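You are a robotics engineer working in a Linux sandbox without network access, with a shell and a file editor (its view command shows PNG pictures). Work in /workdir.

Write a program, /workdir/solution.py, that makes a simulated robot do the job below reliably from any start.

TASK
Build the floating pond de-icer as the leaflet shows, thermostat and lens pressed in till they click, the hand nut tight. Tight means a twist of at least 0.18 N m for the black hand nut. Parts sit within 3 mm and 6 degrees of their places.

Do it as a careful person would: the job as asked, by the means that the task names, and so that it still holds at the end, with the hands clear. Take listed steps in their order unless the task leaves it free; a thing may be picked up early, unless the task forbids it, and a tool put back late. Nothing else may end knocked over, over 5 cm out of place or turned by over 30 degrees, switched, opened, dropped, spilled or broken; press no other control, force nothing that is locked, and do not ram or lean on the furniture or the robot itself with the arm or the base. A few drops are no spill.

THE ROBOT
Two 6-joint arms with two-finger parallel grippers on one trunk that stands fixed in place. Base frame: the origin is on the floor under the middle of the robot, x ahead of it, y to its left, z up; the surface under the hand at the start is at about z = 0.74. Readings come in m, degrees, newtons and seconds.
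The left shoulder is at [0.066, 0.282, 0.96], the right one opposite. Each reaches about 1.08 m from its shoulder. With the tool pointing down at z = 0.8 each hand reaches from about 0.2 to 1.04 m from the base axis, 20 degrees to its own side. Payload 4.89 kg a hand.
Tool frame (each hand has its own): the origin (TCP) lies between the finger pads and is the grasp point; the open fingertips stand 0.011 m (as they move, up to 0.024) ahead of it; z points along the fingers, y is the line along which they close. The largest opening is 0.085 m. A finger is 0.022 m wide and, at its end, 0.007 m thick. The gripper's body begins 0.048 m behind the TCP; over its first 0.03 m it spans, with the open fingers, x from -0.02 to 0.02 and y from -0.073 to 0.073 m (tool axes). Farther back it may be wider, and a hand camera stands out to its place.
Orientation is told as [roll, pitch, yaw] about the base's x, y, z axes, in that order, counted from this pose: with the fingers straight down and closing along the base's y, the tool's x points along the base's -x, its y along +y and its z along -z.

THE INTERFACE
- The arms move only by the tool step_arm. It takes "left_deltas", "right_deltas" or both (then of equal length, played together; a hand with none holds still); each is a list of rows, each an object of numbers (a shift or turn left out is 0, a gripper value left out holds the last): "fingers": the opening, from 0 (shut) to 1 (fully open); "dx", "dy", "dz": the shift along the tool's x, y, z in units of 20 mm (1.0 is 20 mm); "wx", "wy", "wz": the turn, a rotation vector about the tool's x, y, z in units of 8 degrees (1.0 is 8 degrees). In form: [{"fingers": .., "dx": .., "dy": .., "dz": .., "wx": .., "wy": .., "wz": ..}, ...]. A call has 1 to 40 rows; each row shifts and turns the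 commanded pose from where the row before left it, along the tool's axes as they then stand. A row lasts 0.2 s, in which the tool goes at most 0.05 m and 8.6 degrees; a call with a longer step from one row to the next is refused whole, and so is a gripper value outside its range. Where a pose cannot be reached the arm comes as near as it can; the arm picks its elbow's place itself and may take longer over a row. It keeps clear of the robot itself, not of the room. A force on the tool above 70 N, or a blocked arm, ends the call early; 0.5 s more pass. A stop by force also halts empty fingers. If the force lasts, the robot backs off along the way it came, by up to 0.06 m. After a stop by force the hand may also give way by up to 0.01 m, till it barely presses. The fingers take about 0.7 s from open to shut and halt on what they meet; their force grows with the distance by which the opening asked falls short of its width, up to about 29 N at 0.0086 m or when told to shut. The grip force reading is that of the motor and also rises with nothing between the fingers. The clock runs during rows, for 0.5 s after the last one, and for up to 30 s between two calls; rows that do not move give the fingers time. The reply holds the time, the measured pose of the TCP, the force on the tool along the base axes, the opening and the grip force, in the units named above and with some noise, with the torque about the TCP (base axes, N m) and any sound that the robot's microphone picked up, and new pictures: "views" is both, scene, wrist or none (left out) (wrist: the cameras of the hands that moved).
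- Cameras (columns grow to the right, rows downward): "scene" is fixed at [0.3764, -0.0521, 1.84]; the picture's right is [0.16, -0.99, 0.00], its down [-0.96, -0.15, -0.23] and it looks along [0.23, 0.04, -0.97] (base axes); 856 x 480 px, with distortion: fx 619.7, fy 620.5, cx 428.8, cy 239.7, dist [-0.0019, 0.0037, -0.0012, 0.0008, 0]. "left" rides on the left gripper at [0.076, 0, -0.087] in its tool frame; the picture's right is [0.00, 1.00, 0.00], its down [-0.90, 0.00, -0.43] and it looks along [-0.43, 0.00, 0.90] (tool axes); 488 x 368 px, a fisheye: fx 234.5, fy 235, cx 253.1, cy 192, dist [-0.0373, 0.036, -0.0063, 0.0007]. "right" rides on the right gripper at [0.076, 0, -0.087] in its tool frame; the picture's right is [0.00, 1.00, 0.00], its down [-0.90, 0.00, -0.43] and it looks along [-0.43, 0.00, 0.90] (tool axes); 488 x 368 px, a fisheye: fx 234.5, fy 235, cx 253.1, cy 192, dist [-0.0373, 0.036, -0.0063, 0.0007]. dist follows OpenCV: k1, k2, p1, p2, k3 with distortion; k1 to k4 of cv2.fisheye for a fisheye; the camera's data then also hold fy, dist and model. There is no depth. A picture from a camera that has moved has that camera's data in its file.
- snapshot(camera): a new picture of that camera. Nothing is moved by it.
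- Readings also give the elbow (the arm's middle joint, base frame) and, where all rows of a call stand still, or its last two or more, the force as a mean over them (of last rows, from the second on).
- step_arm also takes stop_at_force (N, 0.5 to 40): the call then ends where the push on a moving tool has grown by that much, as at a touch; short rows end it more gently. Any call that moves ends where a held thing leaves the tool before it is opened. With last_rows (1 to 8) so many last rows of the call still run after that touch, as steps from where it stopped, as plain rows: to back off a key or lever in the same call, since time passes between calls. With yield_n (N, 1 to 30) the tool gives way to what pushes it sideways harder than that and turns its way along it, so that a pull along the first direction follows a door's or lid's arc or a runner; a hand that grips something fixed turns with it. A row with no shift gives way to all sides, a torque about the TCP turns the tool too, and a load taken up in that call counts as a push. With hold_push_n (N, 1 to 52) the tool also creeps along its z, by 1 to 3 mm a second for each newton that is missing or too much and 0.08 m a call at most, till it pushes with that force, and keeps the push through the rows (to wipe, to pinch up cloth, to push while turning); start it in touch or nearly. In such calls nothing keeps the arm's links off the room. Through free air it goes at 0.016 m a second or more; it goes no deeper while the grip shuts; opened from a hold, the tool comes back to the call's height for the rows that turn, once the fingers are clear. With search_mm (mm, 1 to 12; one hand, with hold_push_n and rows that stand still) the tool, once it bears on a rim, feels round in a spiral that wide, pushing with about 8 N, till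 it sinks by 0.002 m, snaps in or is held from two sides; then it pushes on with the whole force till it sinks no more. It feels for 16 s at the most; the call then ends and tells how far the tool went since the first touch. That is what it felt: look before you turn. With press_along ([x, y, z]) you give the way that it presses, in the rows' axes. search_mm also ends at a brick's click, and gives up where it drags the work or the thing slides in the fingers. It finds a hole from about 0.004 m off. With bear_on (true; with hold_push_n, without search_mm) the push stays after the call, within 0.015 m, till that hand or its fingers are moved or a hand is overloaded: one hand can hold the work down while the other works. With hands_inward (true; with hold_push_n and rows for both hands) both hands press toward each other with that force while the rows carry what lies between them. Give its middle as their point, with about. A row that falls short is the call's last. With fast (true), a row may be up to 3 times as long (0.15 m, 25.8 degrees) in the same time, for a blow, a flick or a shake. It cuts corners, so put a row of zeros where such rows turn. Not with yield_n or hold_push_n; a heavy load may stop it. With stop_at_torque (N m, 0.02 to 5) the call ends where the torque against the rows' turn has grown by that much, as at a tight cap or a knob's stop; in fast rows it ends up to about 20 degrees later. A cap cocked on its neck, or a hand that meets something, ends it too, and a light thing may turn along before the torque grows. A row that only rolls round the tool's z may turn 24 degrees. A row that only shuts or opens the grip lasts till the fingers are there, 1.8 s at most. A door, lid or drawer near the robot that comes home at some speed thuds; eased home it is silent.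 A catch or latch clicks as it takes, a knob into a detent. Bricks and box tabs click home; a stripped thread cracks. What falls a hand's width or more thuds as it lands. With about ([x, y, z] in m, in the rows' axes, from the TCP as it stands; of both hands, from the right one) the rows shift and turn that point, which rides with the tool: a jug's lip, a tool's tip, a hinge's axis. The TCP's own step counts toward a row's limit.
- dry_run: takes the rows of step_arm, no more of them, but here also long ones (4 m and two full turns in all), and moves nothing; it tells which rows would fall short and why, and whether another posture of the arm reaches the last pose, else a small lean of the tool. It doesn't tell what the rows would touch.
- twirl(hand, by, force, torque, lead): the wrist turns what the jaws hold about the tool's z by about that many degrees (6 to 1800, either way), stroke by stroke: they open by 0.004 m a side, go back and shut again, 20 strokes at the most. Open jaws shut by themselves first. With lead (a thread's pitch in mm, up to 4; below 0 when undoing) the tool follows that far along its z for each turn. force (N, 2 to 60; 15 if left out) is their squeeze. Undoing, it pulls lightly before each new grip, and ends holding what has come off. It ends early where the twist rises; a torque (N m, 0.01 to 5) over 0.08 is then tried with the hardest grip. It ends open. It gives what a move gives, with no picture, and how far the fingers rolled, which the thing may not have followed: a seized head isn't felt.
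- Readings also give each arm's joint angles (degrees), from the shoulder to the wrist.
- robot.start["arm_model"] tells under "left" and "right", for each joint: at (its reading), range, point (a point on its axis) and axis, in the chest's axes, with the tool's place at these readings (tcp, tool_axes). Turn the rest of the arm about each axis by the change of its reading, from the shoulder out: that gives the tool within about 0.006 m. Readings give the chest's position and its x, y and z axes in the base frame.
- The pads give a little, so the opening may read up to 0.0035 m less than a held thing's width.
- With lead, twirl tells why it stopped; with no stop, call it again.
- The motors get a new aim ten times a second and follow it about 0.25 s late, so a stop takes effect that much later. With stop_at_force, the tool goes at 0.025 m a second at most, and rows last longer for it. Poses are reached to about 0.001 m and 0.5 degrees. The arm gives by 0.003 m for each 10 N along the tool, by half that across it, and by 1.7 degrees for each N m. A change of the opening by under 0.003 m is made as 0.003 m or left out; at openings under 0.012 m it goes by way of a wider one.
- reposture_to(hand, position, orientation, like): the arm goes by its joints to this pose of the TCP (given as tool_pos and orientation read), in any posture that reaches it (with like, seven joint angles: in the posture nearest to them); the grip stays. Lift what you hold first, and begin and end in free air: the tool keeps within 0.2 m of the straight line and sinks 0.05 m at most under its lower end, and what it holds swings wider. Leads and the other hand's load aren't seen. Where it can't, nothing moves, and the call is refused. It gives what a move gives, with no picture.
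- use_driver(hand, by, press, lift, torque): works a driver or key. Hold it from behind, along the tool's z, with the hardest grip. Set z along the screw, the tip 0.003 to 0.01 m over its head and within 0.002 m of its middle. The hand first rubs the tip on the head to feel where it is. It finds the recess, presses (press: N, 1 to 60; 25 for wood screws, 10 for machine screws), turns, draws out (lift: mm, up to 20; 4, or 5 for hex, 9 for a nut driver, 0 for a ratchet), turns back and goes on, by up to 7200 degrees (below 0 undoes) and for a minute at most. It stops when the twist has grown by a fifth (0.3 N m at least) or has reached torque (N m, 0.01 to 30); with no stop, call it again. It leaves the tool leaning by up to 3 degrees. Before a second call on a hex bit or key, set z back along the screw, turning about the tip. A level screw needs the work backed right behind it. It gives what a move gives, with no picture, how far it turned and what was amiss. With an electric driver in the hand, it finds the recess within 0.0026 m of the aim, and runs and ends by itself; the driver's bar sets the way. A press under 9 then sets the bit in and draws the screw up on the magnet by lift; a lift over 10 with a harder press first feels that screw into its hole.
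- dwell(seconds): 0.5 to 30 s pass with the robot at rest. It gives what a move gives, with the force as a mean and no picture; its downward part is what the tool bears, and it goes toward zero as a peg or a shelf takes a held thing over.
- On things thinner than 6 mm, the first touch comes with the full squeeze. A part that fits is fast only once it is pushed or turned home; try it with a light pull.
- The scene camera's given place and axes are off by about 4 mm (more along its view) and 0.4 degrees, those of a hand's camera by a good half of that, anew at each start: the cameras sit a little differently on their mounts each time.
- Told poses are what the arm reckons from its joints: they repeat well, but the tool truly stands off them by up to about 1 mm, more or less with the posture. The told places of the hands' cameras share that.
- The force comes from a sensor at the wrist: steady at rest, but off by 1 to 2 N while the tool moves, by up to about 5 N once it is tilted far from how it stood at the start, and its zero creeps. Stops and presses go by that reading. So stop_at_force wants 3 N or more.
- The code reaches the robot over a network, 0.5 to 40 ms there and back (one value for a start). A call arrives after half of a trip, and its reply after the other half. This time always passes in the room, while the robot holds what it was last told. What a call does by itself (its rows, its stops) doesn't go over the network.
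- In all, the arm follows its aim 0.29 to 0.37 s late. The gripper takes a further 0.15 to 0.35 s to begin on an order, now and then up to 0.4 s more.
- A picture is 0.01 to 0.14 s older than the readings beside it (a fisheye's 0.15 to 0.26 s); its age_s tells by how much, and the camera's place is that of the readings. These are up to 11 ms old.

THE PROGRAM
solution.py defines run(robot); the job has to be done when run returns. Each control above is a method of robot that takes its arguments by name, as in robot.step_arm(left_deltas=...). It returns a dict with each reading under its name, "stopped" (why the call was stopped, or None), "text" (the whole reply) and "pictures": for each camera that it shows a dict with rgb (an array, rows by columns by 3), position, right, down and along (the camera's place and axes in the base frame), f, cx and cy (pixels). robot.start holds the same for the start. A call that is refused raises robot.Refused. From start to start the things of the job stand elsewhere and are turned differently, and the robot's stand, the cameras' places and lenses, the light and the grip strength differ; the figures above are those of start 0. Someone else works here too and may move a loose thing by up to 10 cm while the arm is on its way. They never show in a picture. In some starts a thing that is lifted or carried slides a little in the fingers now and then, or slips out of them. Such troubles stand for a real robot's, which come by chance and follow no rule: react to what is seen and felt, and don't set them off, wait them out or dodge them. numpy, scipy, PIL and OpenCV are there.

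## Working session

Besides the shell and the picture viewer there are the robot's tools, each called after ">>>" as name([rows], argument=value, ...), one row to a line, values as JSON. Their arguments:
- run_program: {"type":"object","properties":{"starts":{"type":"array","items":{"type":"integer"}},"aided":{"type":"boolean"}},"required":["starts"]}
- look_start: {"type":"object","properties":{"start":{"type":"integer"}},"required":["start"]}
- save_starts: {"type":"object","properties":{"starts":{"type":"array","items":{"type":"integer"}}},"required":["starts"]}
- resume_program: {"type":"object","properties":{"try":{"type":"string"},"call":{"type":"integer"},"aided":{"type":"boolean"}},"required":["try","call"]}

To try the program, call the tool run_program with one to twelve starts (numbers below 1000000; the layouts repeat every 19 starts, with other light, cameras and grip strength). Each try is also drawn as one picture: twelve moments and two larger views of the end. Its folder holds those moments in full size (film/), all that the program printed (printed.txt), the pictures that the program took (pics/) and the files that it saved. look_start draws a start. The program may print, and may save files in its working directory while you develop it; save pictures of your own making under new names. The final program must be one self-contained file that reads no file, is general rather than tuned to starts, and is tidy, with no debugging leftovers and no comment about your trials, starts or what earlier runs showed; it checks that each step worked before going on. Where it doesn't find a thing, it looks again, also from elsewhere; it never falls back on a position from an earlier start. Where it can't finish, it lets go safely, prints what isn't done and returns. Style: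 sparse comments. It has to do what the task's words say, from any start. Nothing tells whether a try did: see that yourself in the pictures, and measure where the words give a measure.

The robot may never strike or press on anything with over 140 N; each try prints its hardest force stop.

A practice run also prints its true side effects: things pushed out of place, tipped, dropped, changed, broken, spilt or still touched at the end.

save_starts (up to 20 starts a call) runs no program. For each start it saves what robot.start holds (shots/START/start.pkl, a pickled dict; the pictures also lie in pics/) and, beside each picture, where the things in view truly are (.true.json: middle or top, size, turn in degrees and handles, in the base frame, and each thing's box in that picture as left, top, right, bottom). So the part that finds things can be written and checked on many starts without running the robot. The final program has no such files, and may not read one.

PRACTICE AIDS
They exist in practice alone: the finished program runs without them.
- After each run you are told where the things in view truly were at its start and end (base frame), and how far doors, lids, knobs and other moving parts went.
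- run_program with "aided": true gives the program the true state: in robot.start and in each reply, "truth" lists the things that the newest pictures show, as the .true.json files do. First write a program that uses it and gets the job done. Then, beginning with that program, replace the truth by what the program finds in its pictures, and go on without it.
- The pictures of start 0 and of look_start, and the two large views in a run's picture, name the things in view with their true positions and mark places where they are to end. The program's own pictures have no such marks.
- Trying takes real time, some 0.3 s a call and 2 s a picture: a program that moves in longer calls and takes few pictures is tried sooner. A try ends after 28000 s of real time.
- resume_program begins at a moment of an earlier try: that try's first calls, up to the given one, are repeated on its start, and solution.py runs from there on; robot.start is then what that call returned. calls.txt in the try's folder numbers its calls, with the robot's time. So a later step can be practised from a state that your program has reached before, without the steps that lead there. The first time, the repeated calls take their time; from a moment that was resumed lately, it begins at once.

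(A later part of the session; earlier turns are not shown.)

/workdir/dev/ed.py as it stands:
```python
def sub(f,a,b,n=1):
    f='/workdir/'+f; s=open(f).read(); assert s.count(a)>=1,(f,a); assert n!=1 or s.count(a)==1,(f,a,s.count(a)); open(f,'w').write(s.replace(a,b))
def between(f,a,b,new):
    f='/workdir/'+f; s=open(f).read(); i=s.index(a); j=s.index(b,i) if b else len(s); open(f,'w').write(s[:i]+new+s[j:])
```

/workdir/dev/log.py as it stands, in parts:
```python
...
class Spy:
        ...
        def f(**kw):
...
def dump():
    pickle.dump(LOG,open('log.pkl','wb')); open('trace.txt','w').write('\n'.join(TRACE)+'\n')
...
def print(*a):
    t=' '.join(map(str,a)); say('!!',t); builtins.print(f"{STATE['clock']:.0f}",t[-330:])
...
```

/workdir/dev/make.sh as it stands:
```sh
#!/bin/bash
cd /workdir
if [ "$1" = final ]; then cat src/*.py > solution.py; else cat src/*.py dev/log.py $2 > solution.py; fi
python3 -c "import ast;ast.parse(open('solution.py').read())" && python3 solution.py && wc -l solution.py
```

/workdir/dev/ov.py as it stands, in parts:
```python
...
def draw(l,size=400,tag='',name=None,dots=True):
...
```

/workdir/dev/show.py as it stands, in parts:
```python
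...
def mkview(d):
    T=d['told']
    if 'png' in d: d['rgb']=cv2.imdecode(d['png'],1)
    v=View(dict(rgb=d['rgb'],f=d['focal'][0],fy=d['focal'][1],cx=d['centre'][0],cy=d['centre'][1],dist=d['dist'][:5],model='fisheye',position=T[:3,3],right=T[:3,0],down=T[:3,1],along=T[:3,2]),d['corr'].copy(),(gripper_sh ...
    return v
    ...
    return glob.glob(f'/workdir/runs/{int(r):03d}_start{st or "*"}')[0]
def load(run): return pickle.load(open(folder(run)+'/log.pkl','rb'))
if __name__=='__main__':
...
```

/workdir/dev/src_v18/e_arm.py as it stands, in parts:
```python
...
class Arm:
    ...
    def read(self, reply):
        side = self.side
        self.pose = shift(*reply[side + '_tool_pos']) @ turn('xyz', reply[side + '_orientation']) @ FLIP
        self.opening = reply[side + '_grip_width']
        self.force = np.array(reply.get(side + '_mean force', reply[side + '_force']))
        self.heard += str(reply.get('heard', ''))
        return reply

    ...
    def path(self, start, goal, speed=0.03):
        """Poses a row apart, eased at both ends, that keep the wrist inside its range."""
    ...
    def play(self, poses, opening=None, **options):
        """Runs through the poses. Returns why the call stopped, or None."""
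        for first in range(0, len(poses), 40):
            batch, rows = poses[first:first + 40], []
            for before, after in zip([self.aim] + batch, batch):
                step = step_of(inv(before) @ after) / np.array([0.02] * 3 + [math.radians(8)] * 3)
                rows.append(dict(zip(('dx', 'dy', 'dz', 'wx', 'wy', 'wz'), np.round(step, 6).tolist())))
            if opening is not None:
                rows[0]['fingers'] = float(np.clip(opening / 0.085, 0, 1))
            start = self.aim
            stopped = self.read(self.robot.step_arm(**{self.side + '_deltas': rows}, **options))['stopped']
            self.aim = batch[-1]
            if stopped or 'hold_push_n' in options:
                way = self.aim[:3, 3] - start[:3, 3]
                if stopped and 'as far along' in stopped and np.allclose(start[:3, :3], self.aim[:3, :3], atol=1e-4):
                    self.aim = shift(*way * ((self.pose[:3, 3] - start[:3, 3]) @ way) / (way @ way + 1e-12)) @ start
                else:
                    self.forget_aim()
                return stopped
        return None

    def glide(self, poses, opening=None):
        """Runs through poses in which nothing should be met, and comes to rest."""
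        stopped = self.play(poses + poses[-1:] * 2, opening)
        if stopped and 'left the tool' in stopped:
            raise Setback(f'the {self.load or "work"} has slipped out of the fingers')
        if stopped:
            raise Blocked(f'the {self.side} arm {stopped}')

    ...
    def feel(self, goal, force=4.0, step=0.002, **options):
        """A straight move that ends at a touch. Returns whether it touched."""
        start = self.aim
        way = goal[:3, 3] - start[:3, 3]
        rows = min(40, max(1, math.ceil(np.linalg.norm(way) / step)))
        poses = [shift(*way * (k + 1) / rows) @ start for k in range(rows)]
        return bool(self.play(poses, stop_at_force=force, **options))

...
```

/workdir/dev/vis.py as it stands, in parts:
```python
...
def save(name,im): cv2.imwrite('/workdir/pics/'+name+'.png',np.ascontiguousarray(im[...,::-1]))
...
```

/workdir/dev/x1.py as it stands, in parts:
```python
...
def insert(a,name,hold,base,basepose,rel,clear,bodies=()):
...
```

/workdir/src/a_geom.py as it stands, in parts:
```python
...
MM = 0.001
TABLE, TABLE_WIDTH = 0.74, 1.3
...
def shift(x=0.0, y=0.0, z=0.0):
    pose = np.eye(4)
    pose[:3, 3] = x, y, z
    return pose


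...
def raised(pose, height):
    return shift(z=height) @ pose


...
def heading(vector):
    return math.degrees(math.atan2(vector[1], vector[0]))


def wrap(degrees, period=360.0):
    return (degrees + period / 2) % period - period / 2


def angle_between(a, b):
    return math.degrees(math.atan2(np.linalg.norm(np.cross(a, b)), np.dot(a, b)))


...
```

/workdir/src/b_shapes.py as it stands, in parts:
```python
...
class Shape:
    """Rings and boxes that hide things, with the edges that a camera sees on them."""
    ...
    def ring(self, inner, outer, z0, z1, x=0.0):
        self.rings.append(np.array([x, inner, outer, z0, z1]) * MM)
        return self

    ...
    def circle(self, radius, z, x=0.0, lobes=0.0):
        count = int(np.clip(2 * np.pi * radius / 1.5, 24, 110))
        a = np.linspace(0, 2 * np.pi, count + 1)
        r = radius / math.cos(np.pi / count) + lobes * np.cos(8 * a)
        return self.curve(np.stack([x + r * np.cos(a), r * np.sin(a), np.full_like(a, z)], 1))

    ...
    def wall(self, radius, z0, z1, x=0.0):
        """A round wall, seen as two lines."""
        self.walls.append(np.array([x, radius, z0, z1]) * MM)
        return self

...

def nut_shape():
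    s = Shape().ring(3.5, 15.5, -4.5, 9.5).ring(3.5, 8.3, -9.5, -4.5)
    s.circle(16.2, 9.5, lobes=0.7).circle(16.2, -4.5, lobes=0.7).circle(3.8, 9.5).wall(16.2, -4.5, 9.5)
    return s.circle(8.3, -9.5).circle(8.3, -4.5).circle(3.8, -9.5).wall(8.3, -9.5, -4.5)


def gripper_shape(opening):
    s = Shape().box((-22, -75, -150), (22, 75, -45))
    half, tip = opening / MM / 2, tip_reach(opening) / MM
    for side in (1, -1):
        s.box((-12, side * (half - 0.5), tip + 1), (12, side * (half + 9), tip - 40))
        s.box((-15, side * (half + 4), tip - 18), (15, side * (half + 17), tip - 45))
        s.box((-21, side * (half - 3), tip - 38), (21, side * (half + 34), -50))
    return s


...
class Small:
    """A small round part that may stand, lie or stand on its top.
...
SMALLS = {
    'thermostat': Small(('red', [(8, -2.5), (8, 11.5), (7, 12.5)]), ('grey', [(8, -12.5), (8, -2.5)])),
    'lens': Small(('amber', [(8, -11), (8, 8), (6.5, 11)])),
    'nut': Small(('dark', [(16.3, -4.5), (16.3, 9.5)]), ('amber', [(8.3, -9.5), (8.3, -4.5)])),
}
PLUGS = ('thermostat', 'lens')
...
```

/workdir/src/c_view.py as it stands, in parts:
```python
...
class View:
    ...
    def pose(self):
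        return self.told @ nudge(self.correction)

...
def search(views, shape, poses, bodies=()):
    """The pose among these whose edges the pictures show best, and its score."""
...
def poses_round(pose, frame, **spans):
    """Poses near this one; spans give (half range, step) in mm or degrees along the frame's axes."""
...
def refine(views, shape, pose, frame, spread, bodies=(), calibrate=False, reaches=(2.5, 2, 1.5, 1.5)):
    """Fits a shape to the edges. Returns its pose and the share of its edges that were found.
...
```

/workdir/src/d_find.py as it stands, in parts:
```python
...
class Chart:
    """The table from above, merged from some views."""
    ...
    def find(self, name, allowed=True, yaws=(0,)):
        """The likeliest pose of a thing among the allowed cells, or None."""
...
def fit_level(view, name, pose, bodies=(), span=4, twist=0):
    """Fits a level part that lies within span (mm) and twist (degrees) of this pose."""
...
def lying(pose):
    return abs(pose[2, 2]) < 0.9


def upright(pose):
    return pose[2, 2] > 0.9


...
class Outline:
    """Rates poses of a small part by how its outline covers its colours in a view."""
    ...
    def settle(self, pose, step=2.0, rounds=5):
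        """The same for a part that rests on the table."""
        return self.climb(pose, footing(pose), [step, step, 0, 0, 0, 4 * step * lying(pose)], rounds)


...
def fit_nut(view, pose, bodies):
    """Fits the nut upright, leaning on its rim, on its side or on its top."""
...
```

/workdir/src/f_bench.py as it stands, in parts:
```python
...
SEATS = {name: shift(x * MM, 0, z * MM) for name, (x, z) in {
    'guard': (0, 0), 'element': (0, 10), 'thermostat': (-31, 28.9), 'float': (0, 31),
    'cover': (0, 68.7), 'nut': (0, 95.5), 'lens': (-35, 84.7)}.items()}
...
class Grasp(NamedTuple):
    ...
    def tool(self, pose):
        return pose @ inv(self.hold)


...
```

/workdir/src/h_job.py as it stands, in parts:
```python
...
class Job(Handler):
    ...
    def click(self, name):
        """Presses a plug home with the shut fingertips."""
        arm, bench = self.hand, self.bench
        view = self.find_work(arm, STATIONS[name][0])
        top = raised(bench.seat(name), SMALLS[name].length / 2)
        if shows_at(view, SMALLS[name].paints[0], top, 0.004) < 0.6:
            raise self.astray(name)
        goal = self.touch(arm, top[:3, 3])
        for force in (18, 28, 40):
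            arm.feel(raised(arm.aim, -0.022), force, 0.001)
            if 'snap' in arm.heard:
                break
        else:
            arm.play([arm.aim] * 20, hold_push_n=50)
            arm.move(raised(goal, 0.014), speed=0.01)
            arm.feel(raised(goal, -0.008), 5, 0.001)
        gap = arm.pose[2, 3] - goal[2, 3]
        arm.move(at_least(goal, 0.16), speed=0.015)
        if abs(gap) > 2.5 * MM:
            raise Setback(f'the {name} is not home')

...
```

View /workdir/pics/a.png

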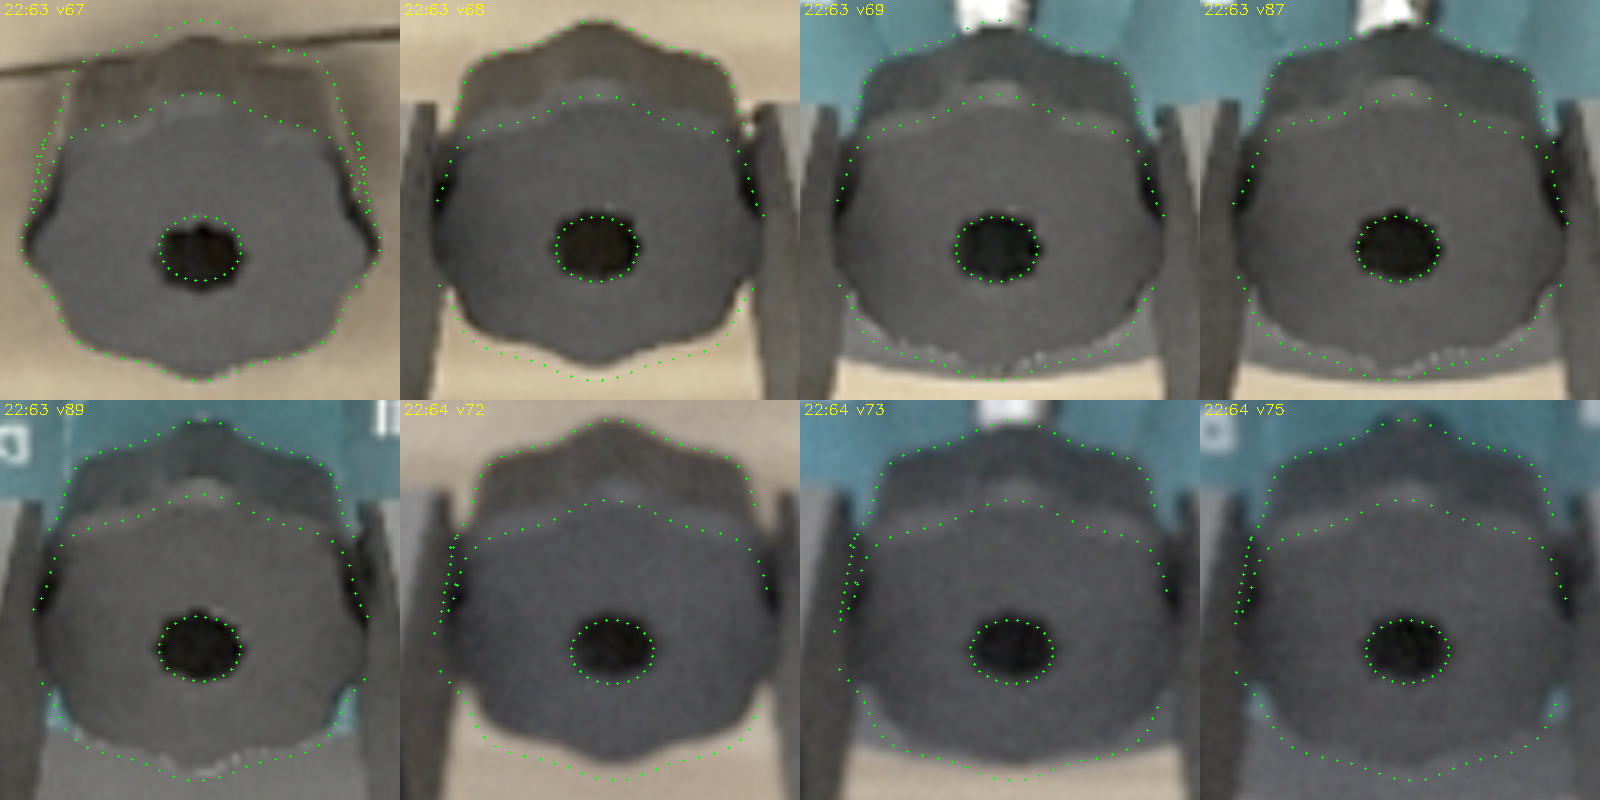

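```bash
cd /workdir && cat > /tmp/t11.py <<'E'
import sys,time; sys.path.insert(0,'/workdir/dev')
from show import *
D=[]
for run in [f'22:{s}' for s in (57,63,64,67)]+[f'18:{s}' for s in (59,60,61,62,66,68,69,70)]:
    L=load(run); n=0
    for i,l in enumerate(L):
        P=[p for k,p in l[2] if k=='nut']; t=l[1]['truth'].get('nut')
        if not P or not t or t['tilt']>3: continue
        P=P[-1]@shift(z=.0095*(run[:2]=='18')); n+=1
        if n>9: break
        D.append((run,i,mkview(l[1]),P,np.array(t['centre'][:2]),'hold' if l[1]['load'] else 'glance' if l[1]['opening']>.08 else 'study'))
print(len(D))
def shape(r,zt,zb,rh,lob=.7):
    s=Shape().ring(3.5,15.3,-4.5,9.5 if zt>9.4 else zt).ring(3.5,8.3,-9.5,-4.5)
    s.rings[0][3]=zb*MM
    s.circle(r,zt,lobes=lob).circle(r,zb,lobes=lob).circle(rh,9.5).wall(r,zb,zt)
    return s.circle(8.3,-9.5).circle(8.3,-4.5).circle(3.8,-9.5).wall(8.3,-9.5,-4.5)
for r,zt,zb,rh in [(16.2,9.5,-2.5,3.8),(16.2,9.5,-4.5,3.8)]+list(itertools.product((15.9,16.2),(8.3,8.9),(-2.5,-3.3),(4.1,))):
    S=shape(r,zt,zb,rh); R=collections.defaultdict(list)
    for run,i,v,P,t,k in D:
        F=shift(*P[:3,3]); p,_=search([v],S,poses_round(P,F,x=(2,1),y=(2,1),rz=(2.5,2.5)))
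        p,m=refine([v],S,p,F,[2,2,0,0,0,3]); R[k].append((m,*(p[:2,3]-t)*1000))
    print((r,zt,zb,rh),' | '.join(f'{k} m {a[:,0].mean():.2f} min {a[:,0].min():.2f} dx {a[:,1].mean():.2f} sd {a[:,1].std():.2f}' for k,a in ((k,np.array(R[k])) for k in sorted(R))),flush=True)
E
python3 /tmp/t11.py
```

```text
95
(16.2, 9.5, -2.5, 3.8) glance m 0.81 min 0.74 dx 0.11 sd 0.70 | hold m 0.51 min 0.39 dx 0.53 sd 0.79 | study m 0.60 min 0.47 dx 0.20 sd 0.80
(16.2, 9.5, -4.5, 3.8) glance m 0.79 min 0.73 dx 0.13 sd 0.71 | hold m 0.49 min 0.38 dx 1.05 sd 1.03 | study m 0.51 min 0.40 dx 0.35 sd 0.95
(15.9, 8.3, -2.5, 4.1) glance m 0.79 min 0.68 dx 0.28 sd 0.70 | hold m 0.63 min 0.46 dx 0.51 sd 0.86 | study m 0.60 min 0.41 dx 0.53 sd 0.92
(15.9, 8.3, -3.3, 4.1) glance m 0.79 min 0.70 dx 0.32 sd 0.71 | hold m 0.66 min 0.50 dx 0.76 sd 0.85 | study m 0.63 min 0.45 dx 0.64 sd 0.84
(15.9, 8.9, -2.5, 4.1) glance m 0.79 min 0.69 dx 0.19 sd 0.70 | hold m 0.65 min 0.45 dx 0.34 sd 0.83 | study m 0.64 min 0.49 dx 0.29 sd 0.86
(15.9, 8.9, -3.3, 4.1) glance m 0.79 min 0.69 dx 0.22 sd 0.71 | hold m 0.64 min 0.48 dx 0.62 sd 0.84 | study m 0.63 min 0.46 dx 0.45 sd 0.83
(16.2, 8.3, -2.5, 4.1) glance m 0.80 min 0.74 dx 0.24 sd 0.69 | hold m 0.75 min 0.55 dx 0.64 sd 0.85 | study m 0.72 min 0.61 dx 0.54 sd 0.84
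(16.2, 8.3, -3.3, 4.1) glance m 0.80 min 0.73 dx 0.26 sd 0.69 | hold m 0.73 min 0.47 dx 0.85 sd 0.86 | study m 0.72 min 0.59 dx 0.67 sd 0.82
(16.2, 8.9, -2.5, 4.1) glance m 0.78 min 0.73 dx 0.14 sd 0.70 | hold m 0.65 min 0.49 dx 0.47 sd 0.83 | study m 0.70 min 0.62 dx 0.32 sd 0.83
(16.2, 8.9, -3.3, 4.1) glance m 0.78 min 0.74 dx 0.15 sd 0.70 | hold m 0.58 min 0.38 dx 0.78 sd 0.86 | study m 0.65 min 0.53 dx 0.43 sd 0.85
```

```bash
cd /workdir && cat > /tmp/e1.py <<'E'
exec(open('dev/ed.py').read())
between('src/b_shapes.py',"def nut_shape():","def gripper_shape","""def nut_shape():
    s = Shape().ring(3.5, 15.3, -2.5, 8.5).ring(3.5, 8.3, -9.5, -2.5)
    s.circle(16.2, 8.5, lobes=0.7).circle(16.2, -2.5, lobes=0.7).circle(4.1, 9.5).wall(16.2, -2.5, 8.5)
    return s.circle(8.3, -9.5).circle(3.8, -9.5).wall(8.3, -9.5, -4.5)


""")
between('src/h_job.py',"        for force in (18, 28, 40):","        gap = arm.pose[2, 3] - goal[2, 3]","""        for force, step in ((18, 0.001), (28, 0.001), (40, 0.001), (40, 0.003)):
            arm.feel(raised(arm.aim, -0.026), force, step)
            if 'snap' in arm.heard:
                break
""")
sub('src/e_arm.py',"""            if stopped or 'hold_push_n' in options:
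""","""            if stopped:
""")
sub('src/e_arm.py',"if stopped and 'as far along' in stopped and","if 'as far along' in stopped and")
E
python3 /tmp/e1.py; cat > /tmp/t8.py <<'E'
import sys,time; sys.path.insert(0,'/workdir/dev')
from show import *
R=collections.defaultdict(list)
for run in ['20:57','20:59','20:63','20:64','21:57','21:59','21:63','21:64','19:57','19:59','19:63','19:64']:
    L=load(run); P=None
    for i,l in enumerate(L[:47]):
        if not(l[2] and l[2][0][0]=='nut') or l[1]['load']: continue
        v=mkview(l[1]); t=l[1]['truth']['nut']
        if l[1]['opening']>.08:
            if l[1]['riders'][0][2,3]<TABLE+.1: continue
            P,m=fit_nut(v,Chart([v],t['centre'][:2],.06).find('nut'),()); k='glance'
            if abs(angle_between(P[:3,2],[0,0,1])-t['tilt'])>5: print('WRONG',run,i,t['tilt'],angle_between(P[:3,2],[0,0,1]))
        else:
            P,m=fit_level(v,'nut',P,(),4,5); k='study'
        R[k,t['tilt']].append((m,np.linalg.norm(P[:2,3]-t['centre'][:2])*1000,abs(wrap(heading(P[:3,2])-t['yaw']-90,180)) if 0<t['tilt']<180 else 0))
for k in sorted(R): a=np.array(R[k]); print(k,len(a),'m',a[:,0].mean().round(2),a[:,0].min().round(2),'err',a[:,1].mean().round(1),a[:,1].max().round(1),'yaw',a[:,2].max().round(0))
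E
python3 /tmp/t8.py
```

```text
('glance', 0) 38 m 0.78 0.65 err 0.6 1.6 yaw 0.0
('glance', 36) 11 m 0.69 0.58 err 0.4 0.7 yaw 63.0
('glance', 90) 29 m 0.56 0.43 err 1.0 2.9 yaw 4.0
('glance', 180) 6 m 0.74 0.71 err 0.9 1.5 yaw 0.0
('study', 0) 76 m 0.58 0.41 err 3.0 8.6 yaw 0.0
('study', 36) 12 m 0.61 0.47 err 0.6 1.0 yaw 64.0
('study', 90) 46 m 0.55 0.41 err 1.1 2.1 yaw 1.0
('study', 180) 6 m 0.55 0.4 err 2.1 2.8 yaw 0.0
```

```bash
cd /workdir && sed -n 66,96p runs/022_start64/trace.txt | cut -c1-170; python3 dev/ov.py 400 22:64/35,36,37,38,39,41,43,44/thermostat
```

```text
  209.9   v34 study thermostat (503.8,-245.5,8.0) yaw -43.5 tilt 90.0 doubt -143.1  | true (503,-245,8) yaw 45 tilt 90
  214.4   picked (515.2,-256.5,44.6) yaw -43.3 tilt 54.8 w 0.0157
  214.4 put #104 right (502.9,-244.1,12.5) yaw -47.5 tilt 0.0
  223.6    >> #106 right {'stop_at_force': 3.5} r20 ok [] z 30.2 F [0.3, 1.8, -0.2] Tz -0.07 w 0.0157
  227.1 glance #108 thermostat
  231.9   v35 plug thermostat (504.1,-243.9,12.5) yaw 0.0 tilt 0.0 q 0.95 lead 244.8  | true (503,-244,12) yaw 178 tilt 0
  235.0   v36 plug thermostat (503.0,-242.9,12.5) yaw 0.0 tilt 0.0 q 0.99 lead 319.3  | true (503,-244,12) yaw 178 tilt 0
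  235.0 pick #112 right thermostat 
  239.1   v37 study thermostat (504.2,-243.7,12.5) yaw 0.0 tilt 0.0 doubt -237.5  | true (503,-244,12) yaw 178 tilt 0
  243.2   v38 study thermostat (505.0,-243.1,12.5) yaw 0.0 tilt 0.0 doubt -225.2  | true (503,-244,12) yaw 178 tilt 0
  247.7   picked (505.1,-243.2,57.7) yaw 0.0 tilt 0.0 w 0.016
  247.7 bring #120 right
  251.3   v39 hold thermostat [0.0, 1.2, -0.0, 0.0, 0.0, -0.0] (478.9,-9.0,47.7) yaw -1.5 tilt 0.1  | true (477,-10,48) yaw 176 tilt 0
  251.3 line_up #122 right element
  255.9   v40 hold thermostat [0.0, -0.0, 0.0, 0.0, 0.0, -0.0] (430.8,142.4,131.5) yaw -1.5 tilt 0.1  | true (429,141,131) yaw 176 tilt 0
  255.9   v40 fit element (462.8,141.2,10.0) yaw -1.4 tilt 0.0 m 0.67 moved 0.4  | true (462,141,44) yaw -2 tilt 0
  257.3   v41 hold thermostat [0.0, 0.2, -0.0, 0.0, 0.0, -0.0] (431.6,141.8,132.5) yaw -1.5 tilt 0.1  | true (429,141,132) yaw 176 tilt 0
  257.3   v41 fit element (462.7,141.3,10.0) yaw -1.4 tilt 0.0 m 0.66 moved 0.2  | true (462,141,44) yaw -2 tilt 0
  267.3   lowered gap 15.4
  267.3   v42 hold thermostat [0.0, 0.3, -0.0, 0.0, 0.0, -0.0] (431.4,142.5,44.3) yaw -1.5 tilt 0.1  | true (429,141,44) yaw 176 tilt 0
  267.3   v42 fit element (462.4,141.2,10.0) yaw -1.4 tilt 0.0 m 0.63 moved 0.3  | true (462,141,44) yaw -2 tilt 0
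  271.3    >> #131 right {'stop_at_force': 4.5} r10 ok [] z 63.2 F [0.1, 0.1, 1.9] Tz 0.0 w 0.016
  273.2    >> #132 right {'stop_at_force': 10} r7 ok [] z 62.9 F [0.0, 0.6, 2.2] Tz 0.0 w 0.016
  276.4    >> #133 right {'stop_at_force': 16} r13 ok [] z 61.1 F [0.8, 0.8, 1.1] Tz 0.01 w 0.016
  277.6   v43 hold thermostat [-0.0, -0.6, 0.0, 0.0, -0.0, 0.0] (430.9,141.4,39.4) yaw -1.5 tilt 0.1  | true (428,140,40) yaw 176 tilt 13
  277.6   v43 fit element (461.9,140.7,10.0) yaw -1.4 tilt 0.0 m 0.65 moved 0.7  | true (460,140,44) yaw 0 tilt 0
  281.0    >> #137 right {'stop_at_force': 4.5} r7 ok [] z 61.5 F [0.5, 0.4, 0.9] Tz 0.01 w 0.016
  283.2    >> #138 right {'stop_at_force': 10} r8 ok [] z 60.3 F [-0.3, 0.3, 2.0] Tz 0.02 w 0.016
  286.7    >> #139 right {'stop_at_force': 16} r15 ok [] z 56.8 F [0.5, 0.6, 1.7] Tz 0.02 w 0.016
  286.7   lowered gap 2.3
  286.7 release #139 right
```

View /workdir/pics/a.png

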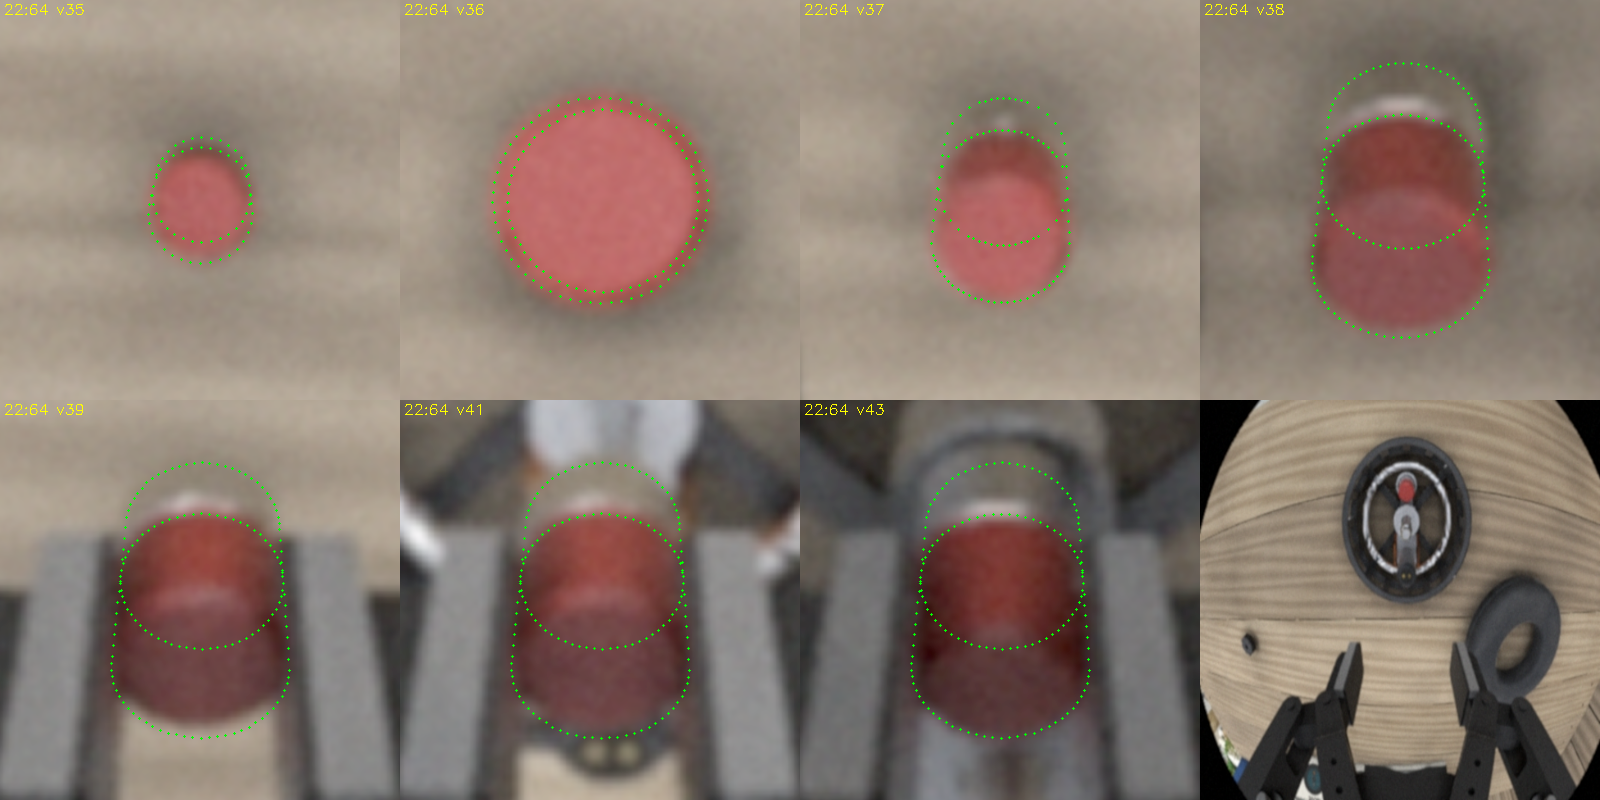

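```bash
cd /workdir && cat > /tmp/t12.py <<'E'
import sys,time; sys.path.insert(0,'/workdir/dev')
from show import *
R=collections.defaultdict(list)
for d in sorted(glob.glob('/workdir/runs/01[5-8]_*')+glob.glob('/workdir/runs/022_*')):
    L=pickle.load(open(d+'/log.pkl','rb')); tag=d[-11:].replace('_start',':'); seen=set()
    for i,l in enumerate(L):
        v=l[1]; T=v['truth']; tool=v['riders'][0]; ex=-tool[:2,0]/np.linalg.norm(tool[:2,0]); ey=np.array([-ex[1],ex[0]])
        last=dict(l[2])
        for n in PLUGS:
            if n in last and n in T and T[n]['tilt']<3 and upright(last[n]):
                e=(last[n][:2,3]-T[n]['centre'][:2])*1000; h=tool[2,3]-TABLE
                if not v['load']:
                    k='glance' if v['opening']>.08 and h>.1 else 'over' if v['opening']>.08 else 'hover' if h>.07 else 'low'
                    R[n,k].append((e@ex,e@ey,tag))
                else:
                    w='element' if n=='thermostat' else 'cover'
                    if w in last and w in T and last[n][2,3]-TABLE<SEATS[n][2,3]+.02 and n not in seen:
                        seen.add(n); f=(last[w][:2,3]-T[w]['centre'][:2])*1000
                        R[n,'hold'].append((e@ex,e@ey,tag)); R[n,'work'].append((f@ex,f@ey,tag)); R[n,'rel'].append(((e-f)@ex,(e-f)@ey,tag))
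for k in sorted(R):
    a=np.array([r[:2] for r in R[k]]); print(k,len(a),'mean',a.mean(0).round(2),'sd',a.std(0).round(2),'max',a.max(0).round(1),'min',a.min(0).round(1))
for n in PLUGS: print(n,[(t,round(float(x),1)) for x,y,t in R[n,'rel']])
E
python3 /tmp/t12.py
```

```text
('lens', 'glance') 30 mean [-0.   -0.37] sd [0.74 0.67] max [1.4 1.2] min [-2.2 -1.9]
('lens', 'hold') 27 mean [ 0.37 -0.08] sd [0.77 0.91] max [2.  1.6] min [-1.5 -2.2]
('lens', 'hover') 30 mean [ 0.42 -0.2 ] sd [0.72 0.59] max [1.9 1. ] min [-1.  -1.5]
('lens', 'low') 30 mean [ 0.45 -0.12] sd [0.77 0.68] max [2.  1.5] min [-0.8 -1.6]
('lens', 'over') 30 mean [-0.64 -0.26] sd [0.85 0.74] max [0.8 1.1] min [-2.2 -1.7]
('lens', 'rel') 27 mean [0.6  0.14] sd [0.78 0.72] max [1.9 1.6] min [-1.6 -1.3]
('lens', 'work') 27 mean [-0.23 -0.22] sd [0.8  0.57] max [1.5 1.1] min [-1.8 -1.4]
('thermostat', 'glance') 33 mean [0.49 0.03] sd [0.77 0.64] max [2.2 1.6] min [-1.4 -1.1]
('thermostat', 'hold') 32 mean [1.13 0.6 ] sd [0.79 0.76] max [3.3 1.9] min [-0. -1.]
('thermostat', 'hover') 33 mean [0.86 0.14] sd [0.88 0.66] max [3.6 1.7] min [-0.9 -1.1]
('thermostat', 'low') 33 mean [1.25 0.24] sd [0.88 0.68] max [3.7 1.7] min [-0.2 -1.3]
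('thermostat', 'over') 33 mean [-0.33  0.24] sd [0.86 0.84] max [2.1 1.9] min [-2.2 -1.6]
('thermostat', 'rel') 32 mean [1.09 0.46] sd [0.71 0.59] max [2.7 1.5] min [-0.7 -1.1]
('thermostat', 'work') 32 mean [0.04 0.14] sd [1.05 0.81] max [2.3 1.5] min [-2.5 -1.1]
thermostat [('015:48', 0.3), ('015:49', 1.3), ('015:50', 0.9), ('015:51', 1.6), ('015:52', 0.9), ('015:53', 1.0), ('015:54', 0.8), ('015:55', 2.2), ('015:56', 1.0), ('015:65', -0.7), ('016:52', 1.1), ('016:56', 1.1), ('016:57', 1.0), ('017:52', 1.4), ('017:56', 1.4), ('017:58', 1.4), ('018:53', 1.6), ('018:59', 1.1), ('018:60', 1.5), ('018:61', 2.7), ('018:62', 1.1), ('018:63', 2.0), ('018:64', 1.4), ('018:66', 1.2), ('018:67', -0.6), ('018:68', 1.0), ('018:69', 0.7), ('018:70', 0.6), ('022:57', 0.8), ('022:63', 1.3), ('022:64', 2.0), ('022:67', -0.4)]
lens [('015:48', 1.9), ('015:49', 0.5), ('015:50', 0.4), ('015:51', 0.3), ('015:52', 1.5), ('015:53', 1.4), ('015:54', 1.8), ('015:55', -0.2), ('015:65', 0.5), ('017:52', 1.5), ('017:56', 0.2), ('017:58', -1.6), ('018:59', 0.5), ('018:60', -0.2), ('018:61', 0.8), ('018:62', 1.0), ('018:63', 0.7), ('018:64', 0.1), ('018:66', -0.3), ('018:67', 0.5), ('018:68', 1.4), ('018:69', 0.3), ('018:70', 0.4), ('022:57', 0.3), ('022:63', 1.9), ('022:64', 1.0), ('022:67', -0.2)]
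```

```bash
cd /workdir && cat > /tmp/t13.py <<'E'
import sys,time; sys.path.insert(0,'/workdir/dev')
from ov import *
D=[]; ims=[]
for d in sorted(glob.glob('/workdir/runs/018_*')+glob.glob('/workdir/runs/022_*')):
    L=pickle.load(open(d+'/log.pkl','rb')); got=False
    for i,l in enumerate(L):
        v=l[1]; T=v['truth']; tool=v['riders'][0]; last=dict(l[2]); h=tool[2,3]-TABLE
        for n in PLUGS:
            if n in last and n in T and not v['load']:
                k='glance' if v['opening']>.08 and h>.1 else 'over' if v['opening']>.08 else 'hover' if h>.07 else 'low'
                if k=='over' and lying(last[n]) and n=='thermostat' and not got and len(ims)<8: ims.append(draw(l,400,'',n)); got=True
                if k!='glance' and (upright(last[n]) or k=='over'): D.append((n,k+('' if upright(last[n]) else '-lying'),mkview(v),last[n],np.array(T[n]['centre'][:2]),-tool[:2,0]/np.linalg.norm(tool[:2,0])))
save('a',grid_(ims,4))
pickle.dump(len(D),open('/tmp/n','wb'))
def test(name,small):
    SMALLS[name]=small; R=collections.defaultdict(list)
    for n,k,v,P,t,ex in D:
        if n!=name: continue
        o=Outline(v,n,P,True); p,r=o.settle(P,1,4)
        R[k].append((r/o.full,(p[:2,3]-t)@(ex if upright(p) else p[:2,2])*1000))
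    return ' | '.join(f'{k} q {a[:,0].mean():.3f} dx {a[:,1].mean():.2f} sd {a[:,1].std():.2f}' for k,a in ((k,np.array(R[k])) for k in sorted(R)))
for zb,rm,top in ((-2.5,8,11.5),(-2.5,6.5,11.5),(-1.5,6.5,11.5),(-.5,6.5,11.5),(-1.5,6.5,12.4),(-.5,6.5,12.4)):
    print(zb,rm,top,test('thermostat',Small(('red',[(8,zb),(8,top),(7,12.5)]),('grey',[(rm,-12.5),(rm,zb)]))),flush=True)
E
python3 /tmp/t13.py
```

```text
-2.5 8 11.5 hover q 0.925 dx 0.82 sd 0.79 | low q 0.911 dx 1.17 sd 0.84 | over q 0.988 dx -0.43 sd 0.86 | over-lying q 1.288 dx -0.10 sd 0.82
-2.5 6.5 11.5 hover q 0.959 dx 0.80 sd 0.81 | low q 0.945 dx 1.17 sd 0.85 | over q 0.988 dx -0.43 sd 0.86 | over-lying q 1.310 dx -0.12 sd 0.82
-1.5 6.5 11.5 hover q 0.957 dx 0.60 sd 0.80 | low q 0.947 dx 0.88 sd 0.84 | over q 0.988 dx -0.43 sd 0.86 | over-lying q 1.267 dx -0.61 sd 0.85
-0.5 6.5 11.5 hover q 0.948 dx 0.39 sd 0.82 | low q 0.938 dx 0.54 sd 0.83 | over q 0.988 dx -0.43 sd 0.86 | over-lying q 1.188 dx -1.13 sd 0.82
-1.5 6.5 12.4 hover q 0.952 dx 0.31 sd 0.82 | low q 0.932 dx 0.51 sd 0.84 | over q 0.994 dx -0.43 sd 0.86 | over-lying q 1.268 dx -0.68 sd 0.83
-0.5 6.5 12.4 hover q 0.951 dx 0.10 sd 0.83 | low q 0.938 dx 0.23 sd 0.85 | over q 0.994 dx -0.43 sd 0.86 | over-lying q 1.193 dx -1.32 sd 0.80
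```

View /workdir/pics/a.png

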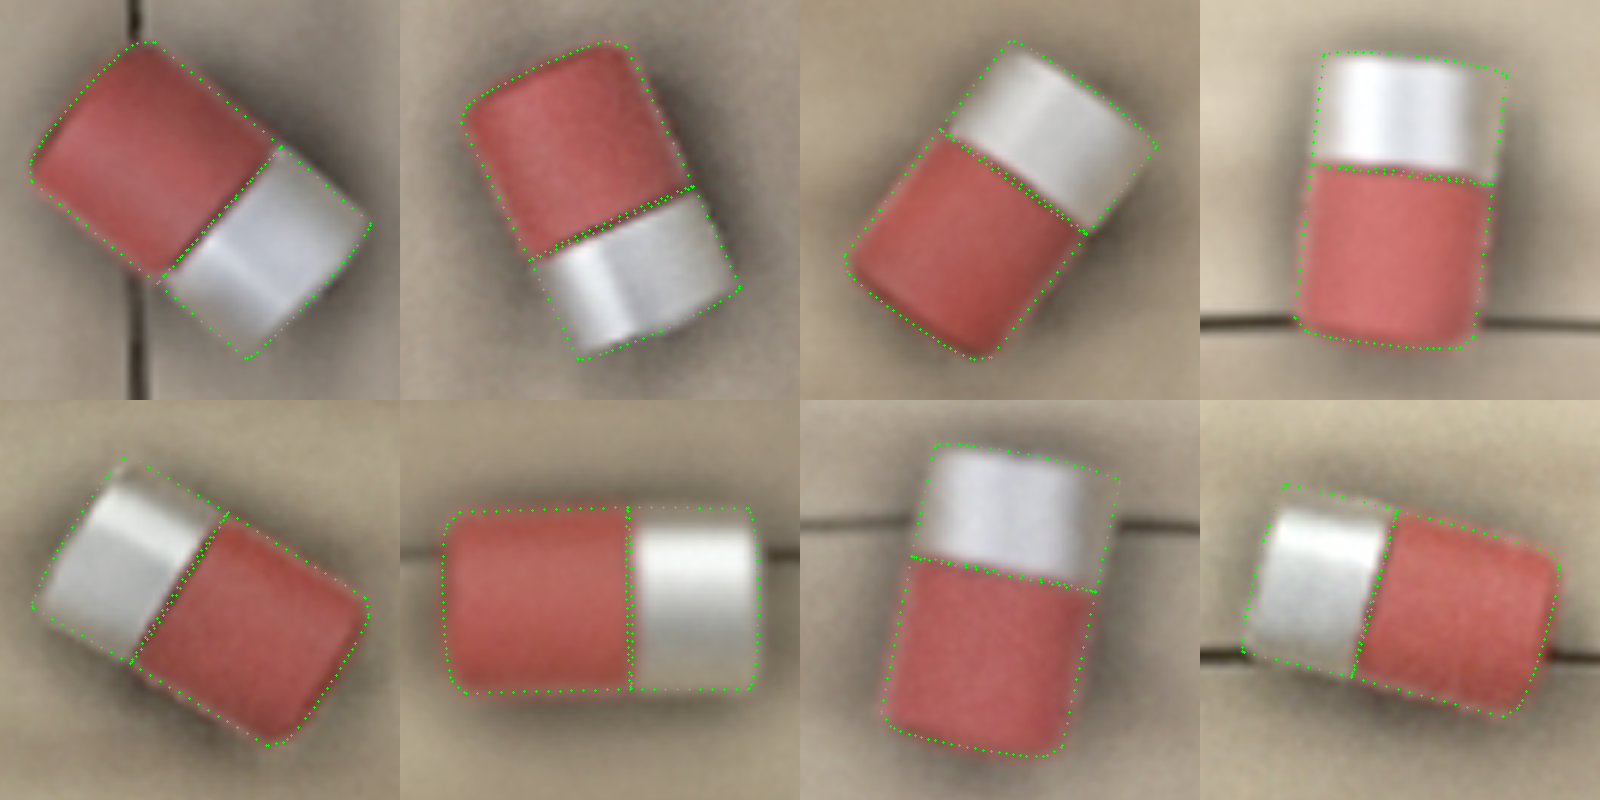

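```bash
cd /workdir && cat > /tmp/e1.py <<'E'
exec(open('dev/ed.py').read())
sub('src/b_shapes.py',"Small(('red', [(8, -2.5), (8, 11.5), (7, 12.5)]), ('grey', [(8, -12.5), (8, -2.5)]))","Small(('red', [(8, -1.2), (8, 12.5)]), ('grey', [(8, -12.5), (8, -1.2)]))")
E
python3 /tmp/e1.py; dev/make.sh; rm -rf dev/src_v23; cp -r src dev/src_v23; python3 dev/plan.py | cut -c1-200
```

```text
1825 solution.py
0 gu0>(0.54,-0.02) el0 th0>(0.50,-0.25) th55>(0.50,-0.25) th0 fl0 co0 nu0 le0>(0.50,0.25) le55>(0.50,0.25) le0 0.9s
1 gu0>(0.56,0.08) el0 th0>(0.50,-0.25) th55>(0.50,-0.25) th0 fl0 co0 nu0 le55>(0.50,0.25) le0 0.4s
2 gu0>(0.56,0.00) el0 th55>(0.50,-0.25) th0 fl0 co0 nu12>(0.50,-0.25) nu0 le0>(0.50,0.25) le55>(0.50,0.25) le0 0.6s
3 gu0>(0.56,0.00) el0 th0>(0.50,-0.25) th55>(0.50,-0.25) th0 fl0 co0 nu0 le0>(0.50,0.25) le55>(0.50,0.25) le0 0.7s
4 gu0>(0.50,0.12) el0 th0>(0.50,-0.25) th55>(0.50,-0.25) th0 fl0 co0 nu0 le0>(0.50,0.29) le55>(0.50,0.33) le0 0.9s
5 gu0>(0.56,0.00) el0 th55>(0.67,-0.41) th0 fl0 co0 nu0 le0>(0.50,0.25) le55>(0.50,0.25) le0 0.5s
6 gu0>(0.50,-0.00) el0 th0>(0.50,0.25) th55>(0.50,0.25) th0 fl0 co0 nu0 le0>(0.50,0.25) le55>(0.50,0.25) le0 0.8s
7 gu0>(0.46,0.14) el0 th0>(0.50,-0.25) th55>(0.50,-0.25) th0 fl0 co0 nu0 le0>(0.50,0.31) le55>(0.58,0.27) le0 0.9s
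8 gu0>(0.56,-0.02) el0 th55>(0.58,-0.28) th0 fl0 co0 nu0 le0>(0.50,0.25) le55>(0.50,0.25) le0 0.6s
9 gu0>(0.56,0.00) el0 th55>(0.79,-0.29) th0 fl0 co0 nu0 le55>(0.50,0.25) le0 0.3s
10 gu0>(0.56,0.00) el0 th0>(0.50,-0.25) th55>(0.50,-0.25) th0 fl0 co0 nu0 le0>(0.50,0.25) le55>(0.50,0.25) le0 0.8s
11 gu0>(0.54,0.00) el0 th0>(0.50,-0.25) th55>(0.50,-0.25) th0 fl0 co0 nu0 le0>(0.50,0.25) le55>(0.50,0.25) le0 0.7s
12 gu0>(0.56,0.00) el0 th55>(0.50,-0.25) th0 fl0 co0 nu0 le0>(0.50,-0.25) le55>(0.50,-0.25) le0 0.5s
13 gu0>(0.56,0.00) el0 th0>(0.50,-0.25) th55>(0.50,-0.25) th0 fl0 co0 nu0 le32>(0.50,0.25) le55>(0.50,0.25) le0 0.5s
14 gu0>(0.52,0.10) el0 th0>(0.50,0.27) th55>(0.50,0.27) th0 fl0 co0 nu0 le0>(0.50,0.27) le55>(0.50,0.31) le0 0.7s
15 gu0>(0.46,0.06) el0 th0>(0.50,0.25) th55>(0.50,0.25) th0 fl0 co0 nu0 le12>(0.50,0.25) le55>(0.48,0.27) le0 0.8s
16 gu0>(0.62,0.00) el0 th0>(0.50,-0.25) th55>(0.50,-0.25) th0 fl0 co0 nu0 le0>(0.50,0.25) le55>(0.50,0.25) le0 0.9s
17 gu0>(0.54,0.00) el0 th55>(0.75,-0.22) th0 fl0 co0 nu0 le55>(0.50,0.25) le0 0.3s
18 gu0>(0.42,0.00) el0 th55>(0.50,-0.25) th0 fl0 co0 nu0 le0>(0.50,0.25) le55>(0.50,0.25) le0 0.6s
```

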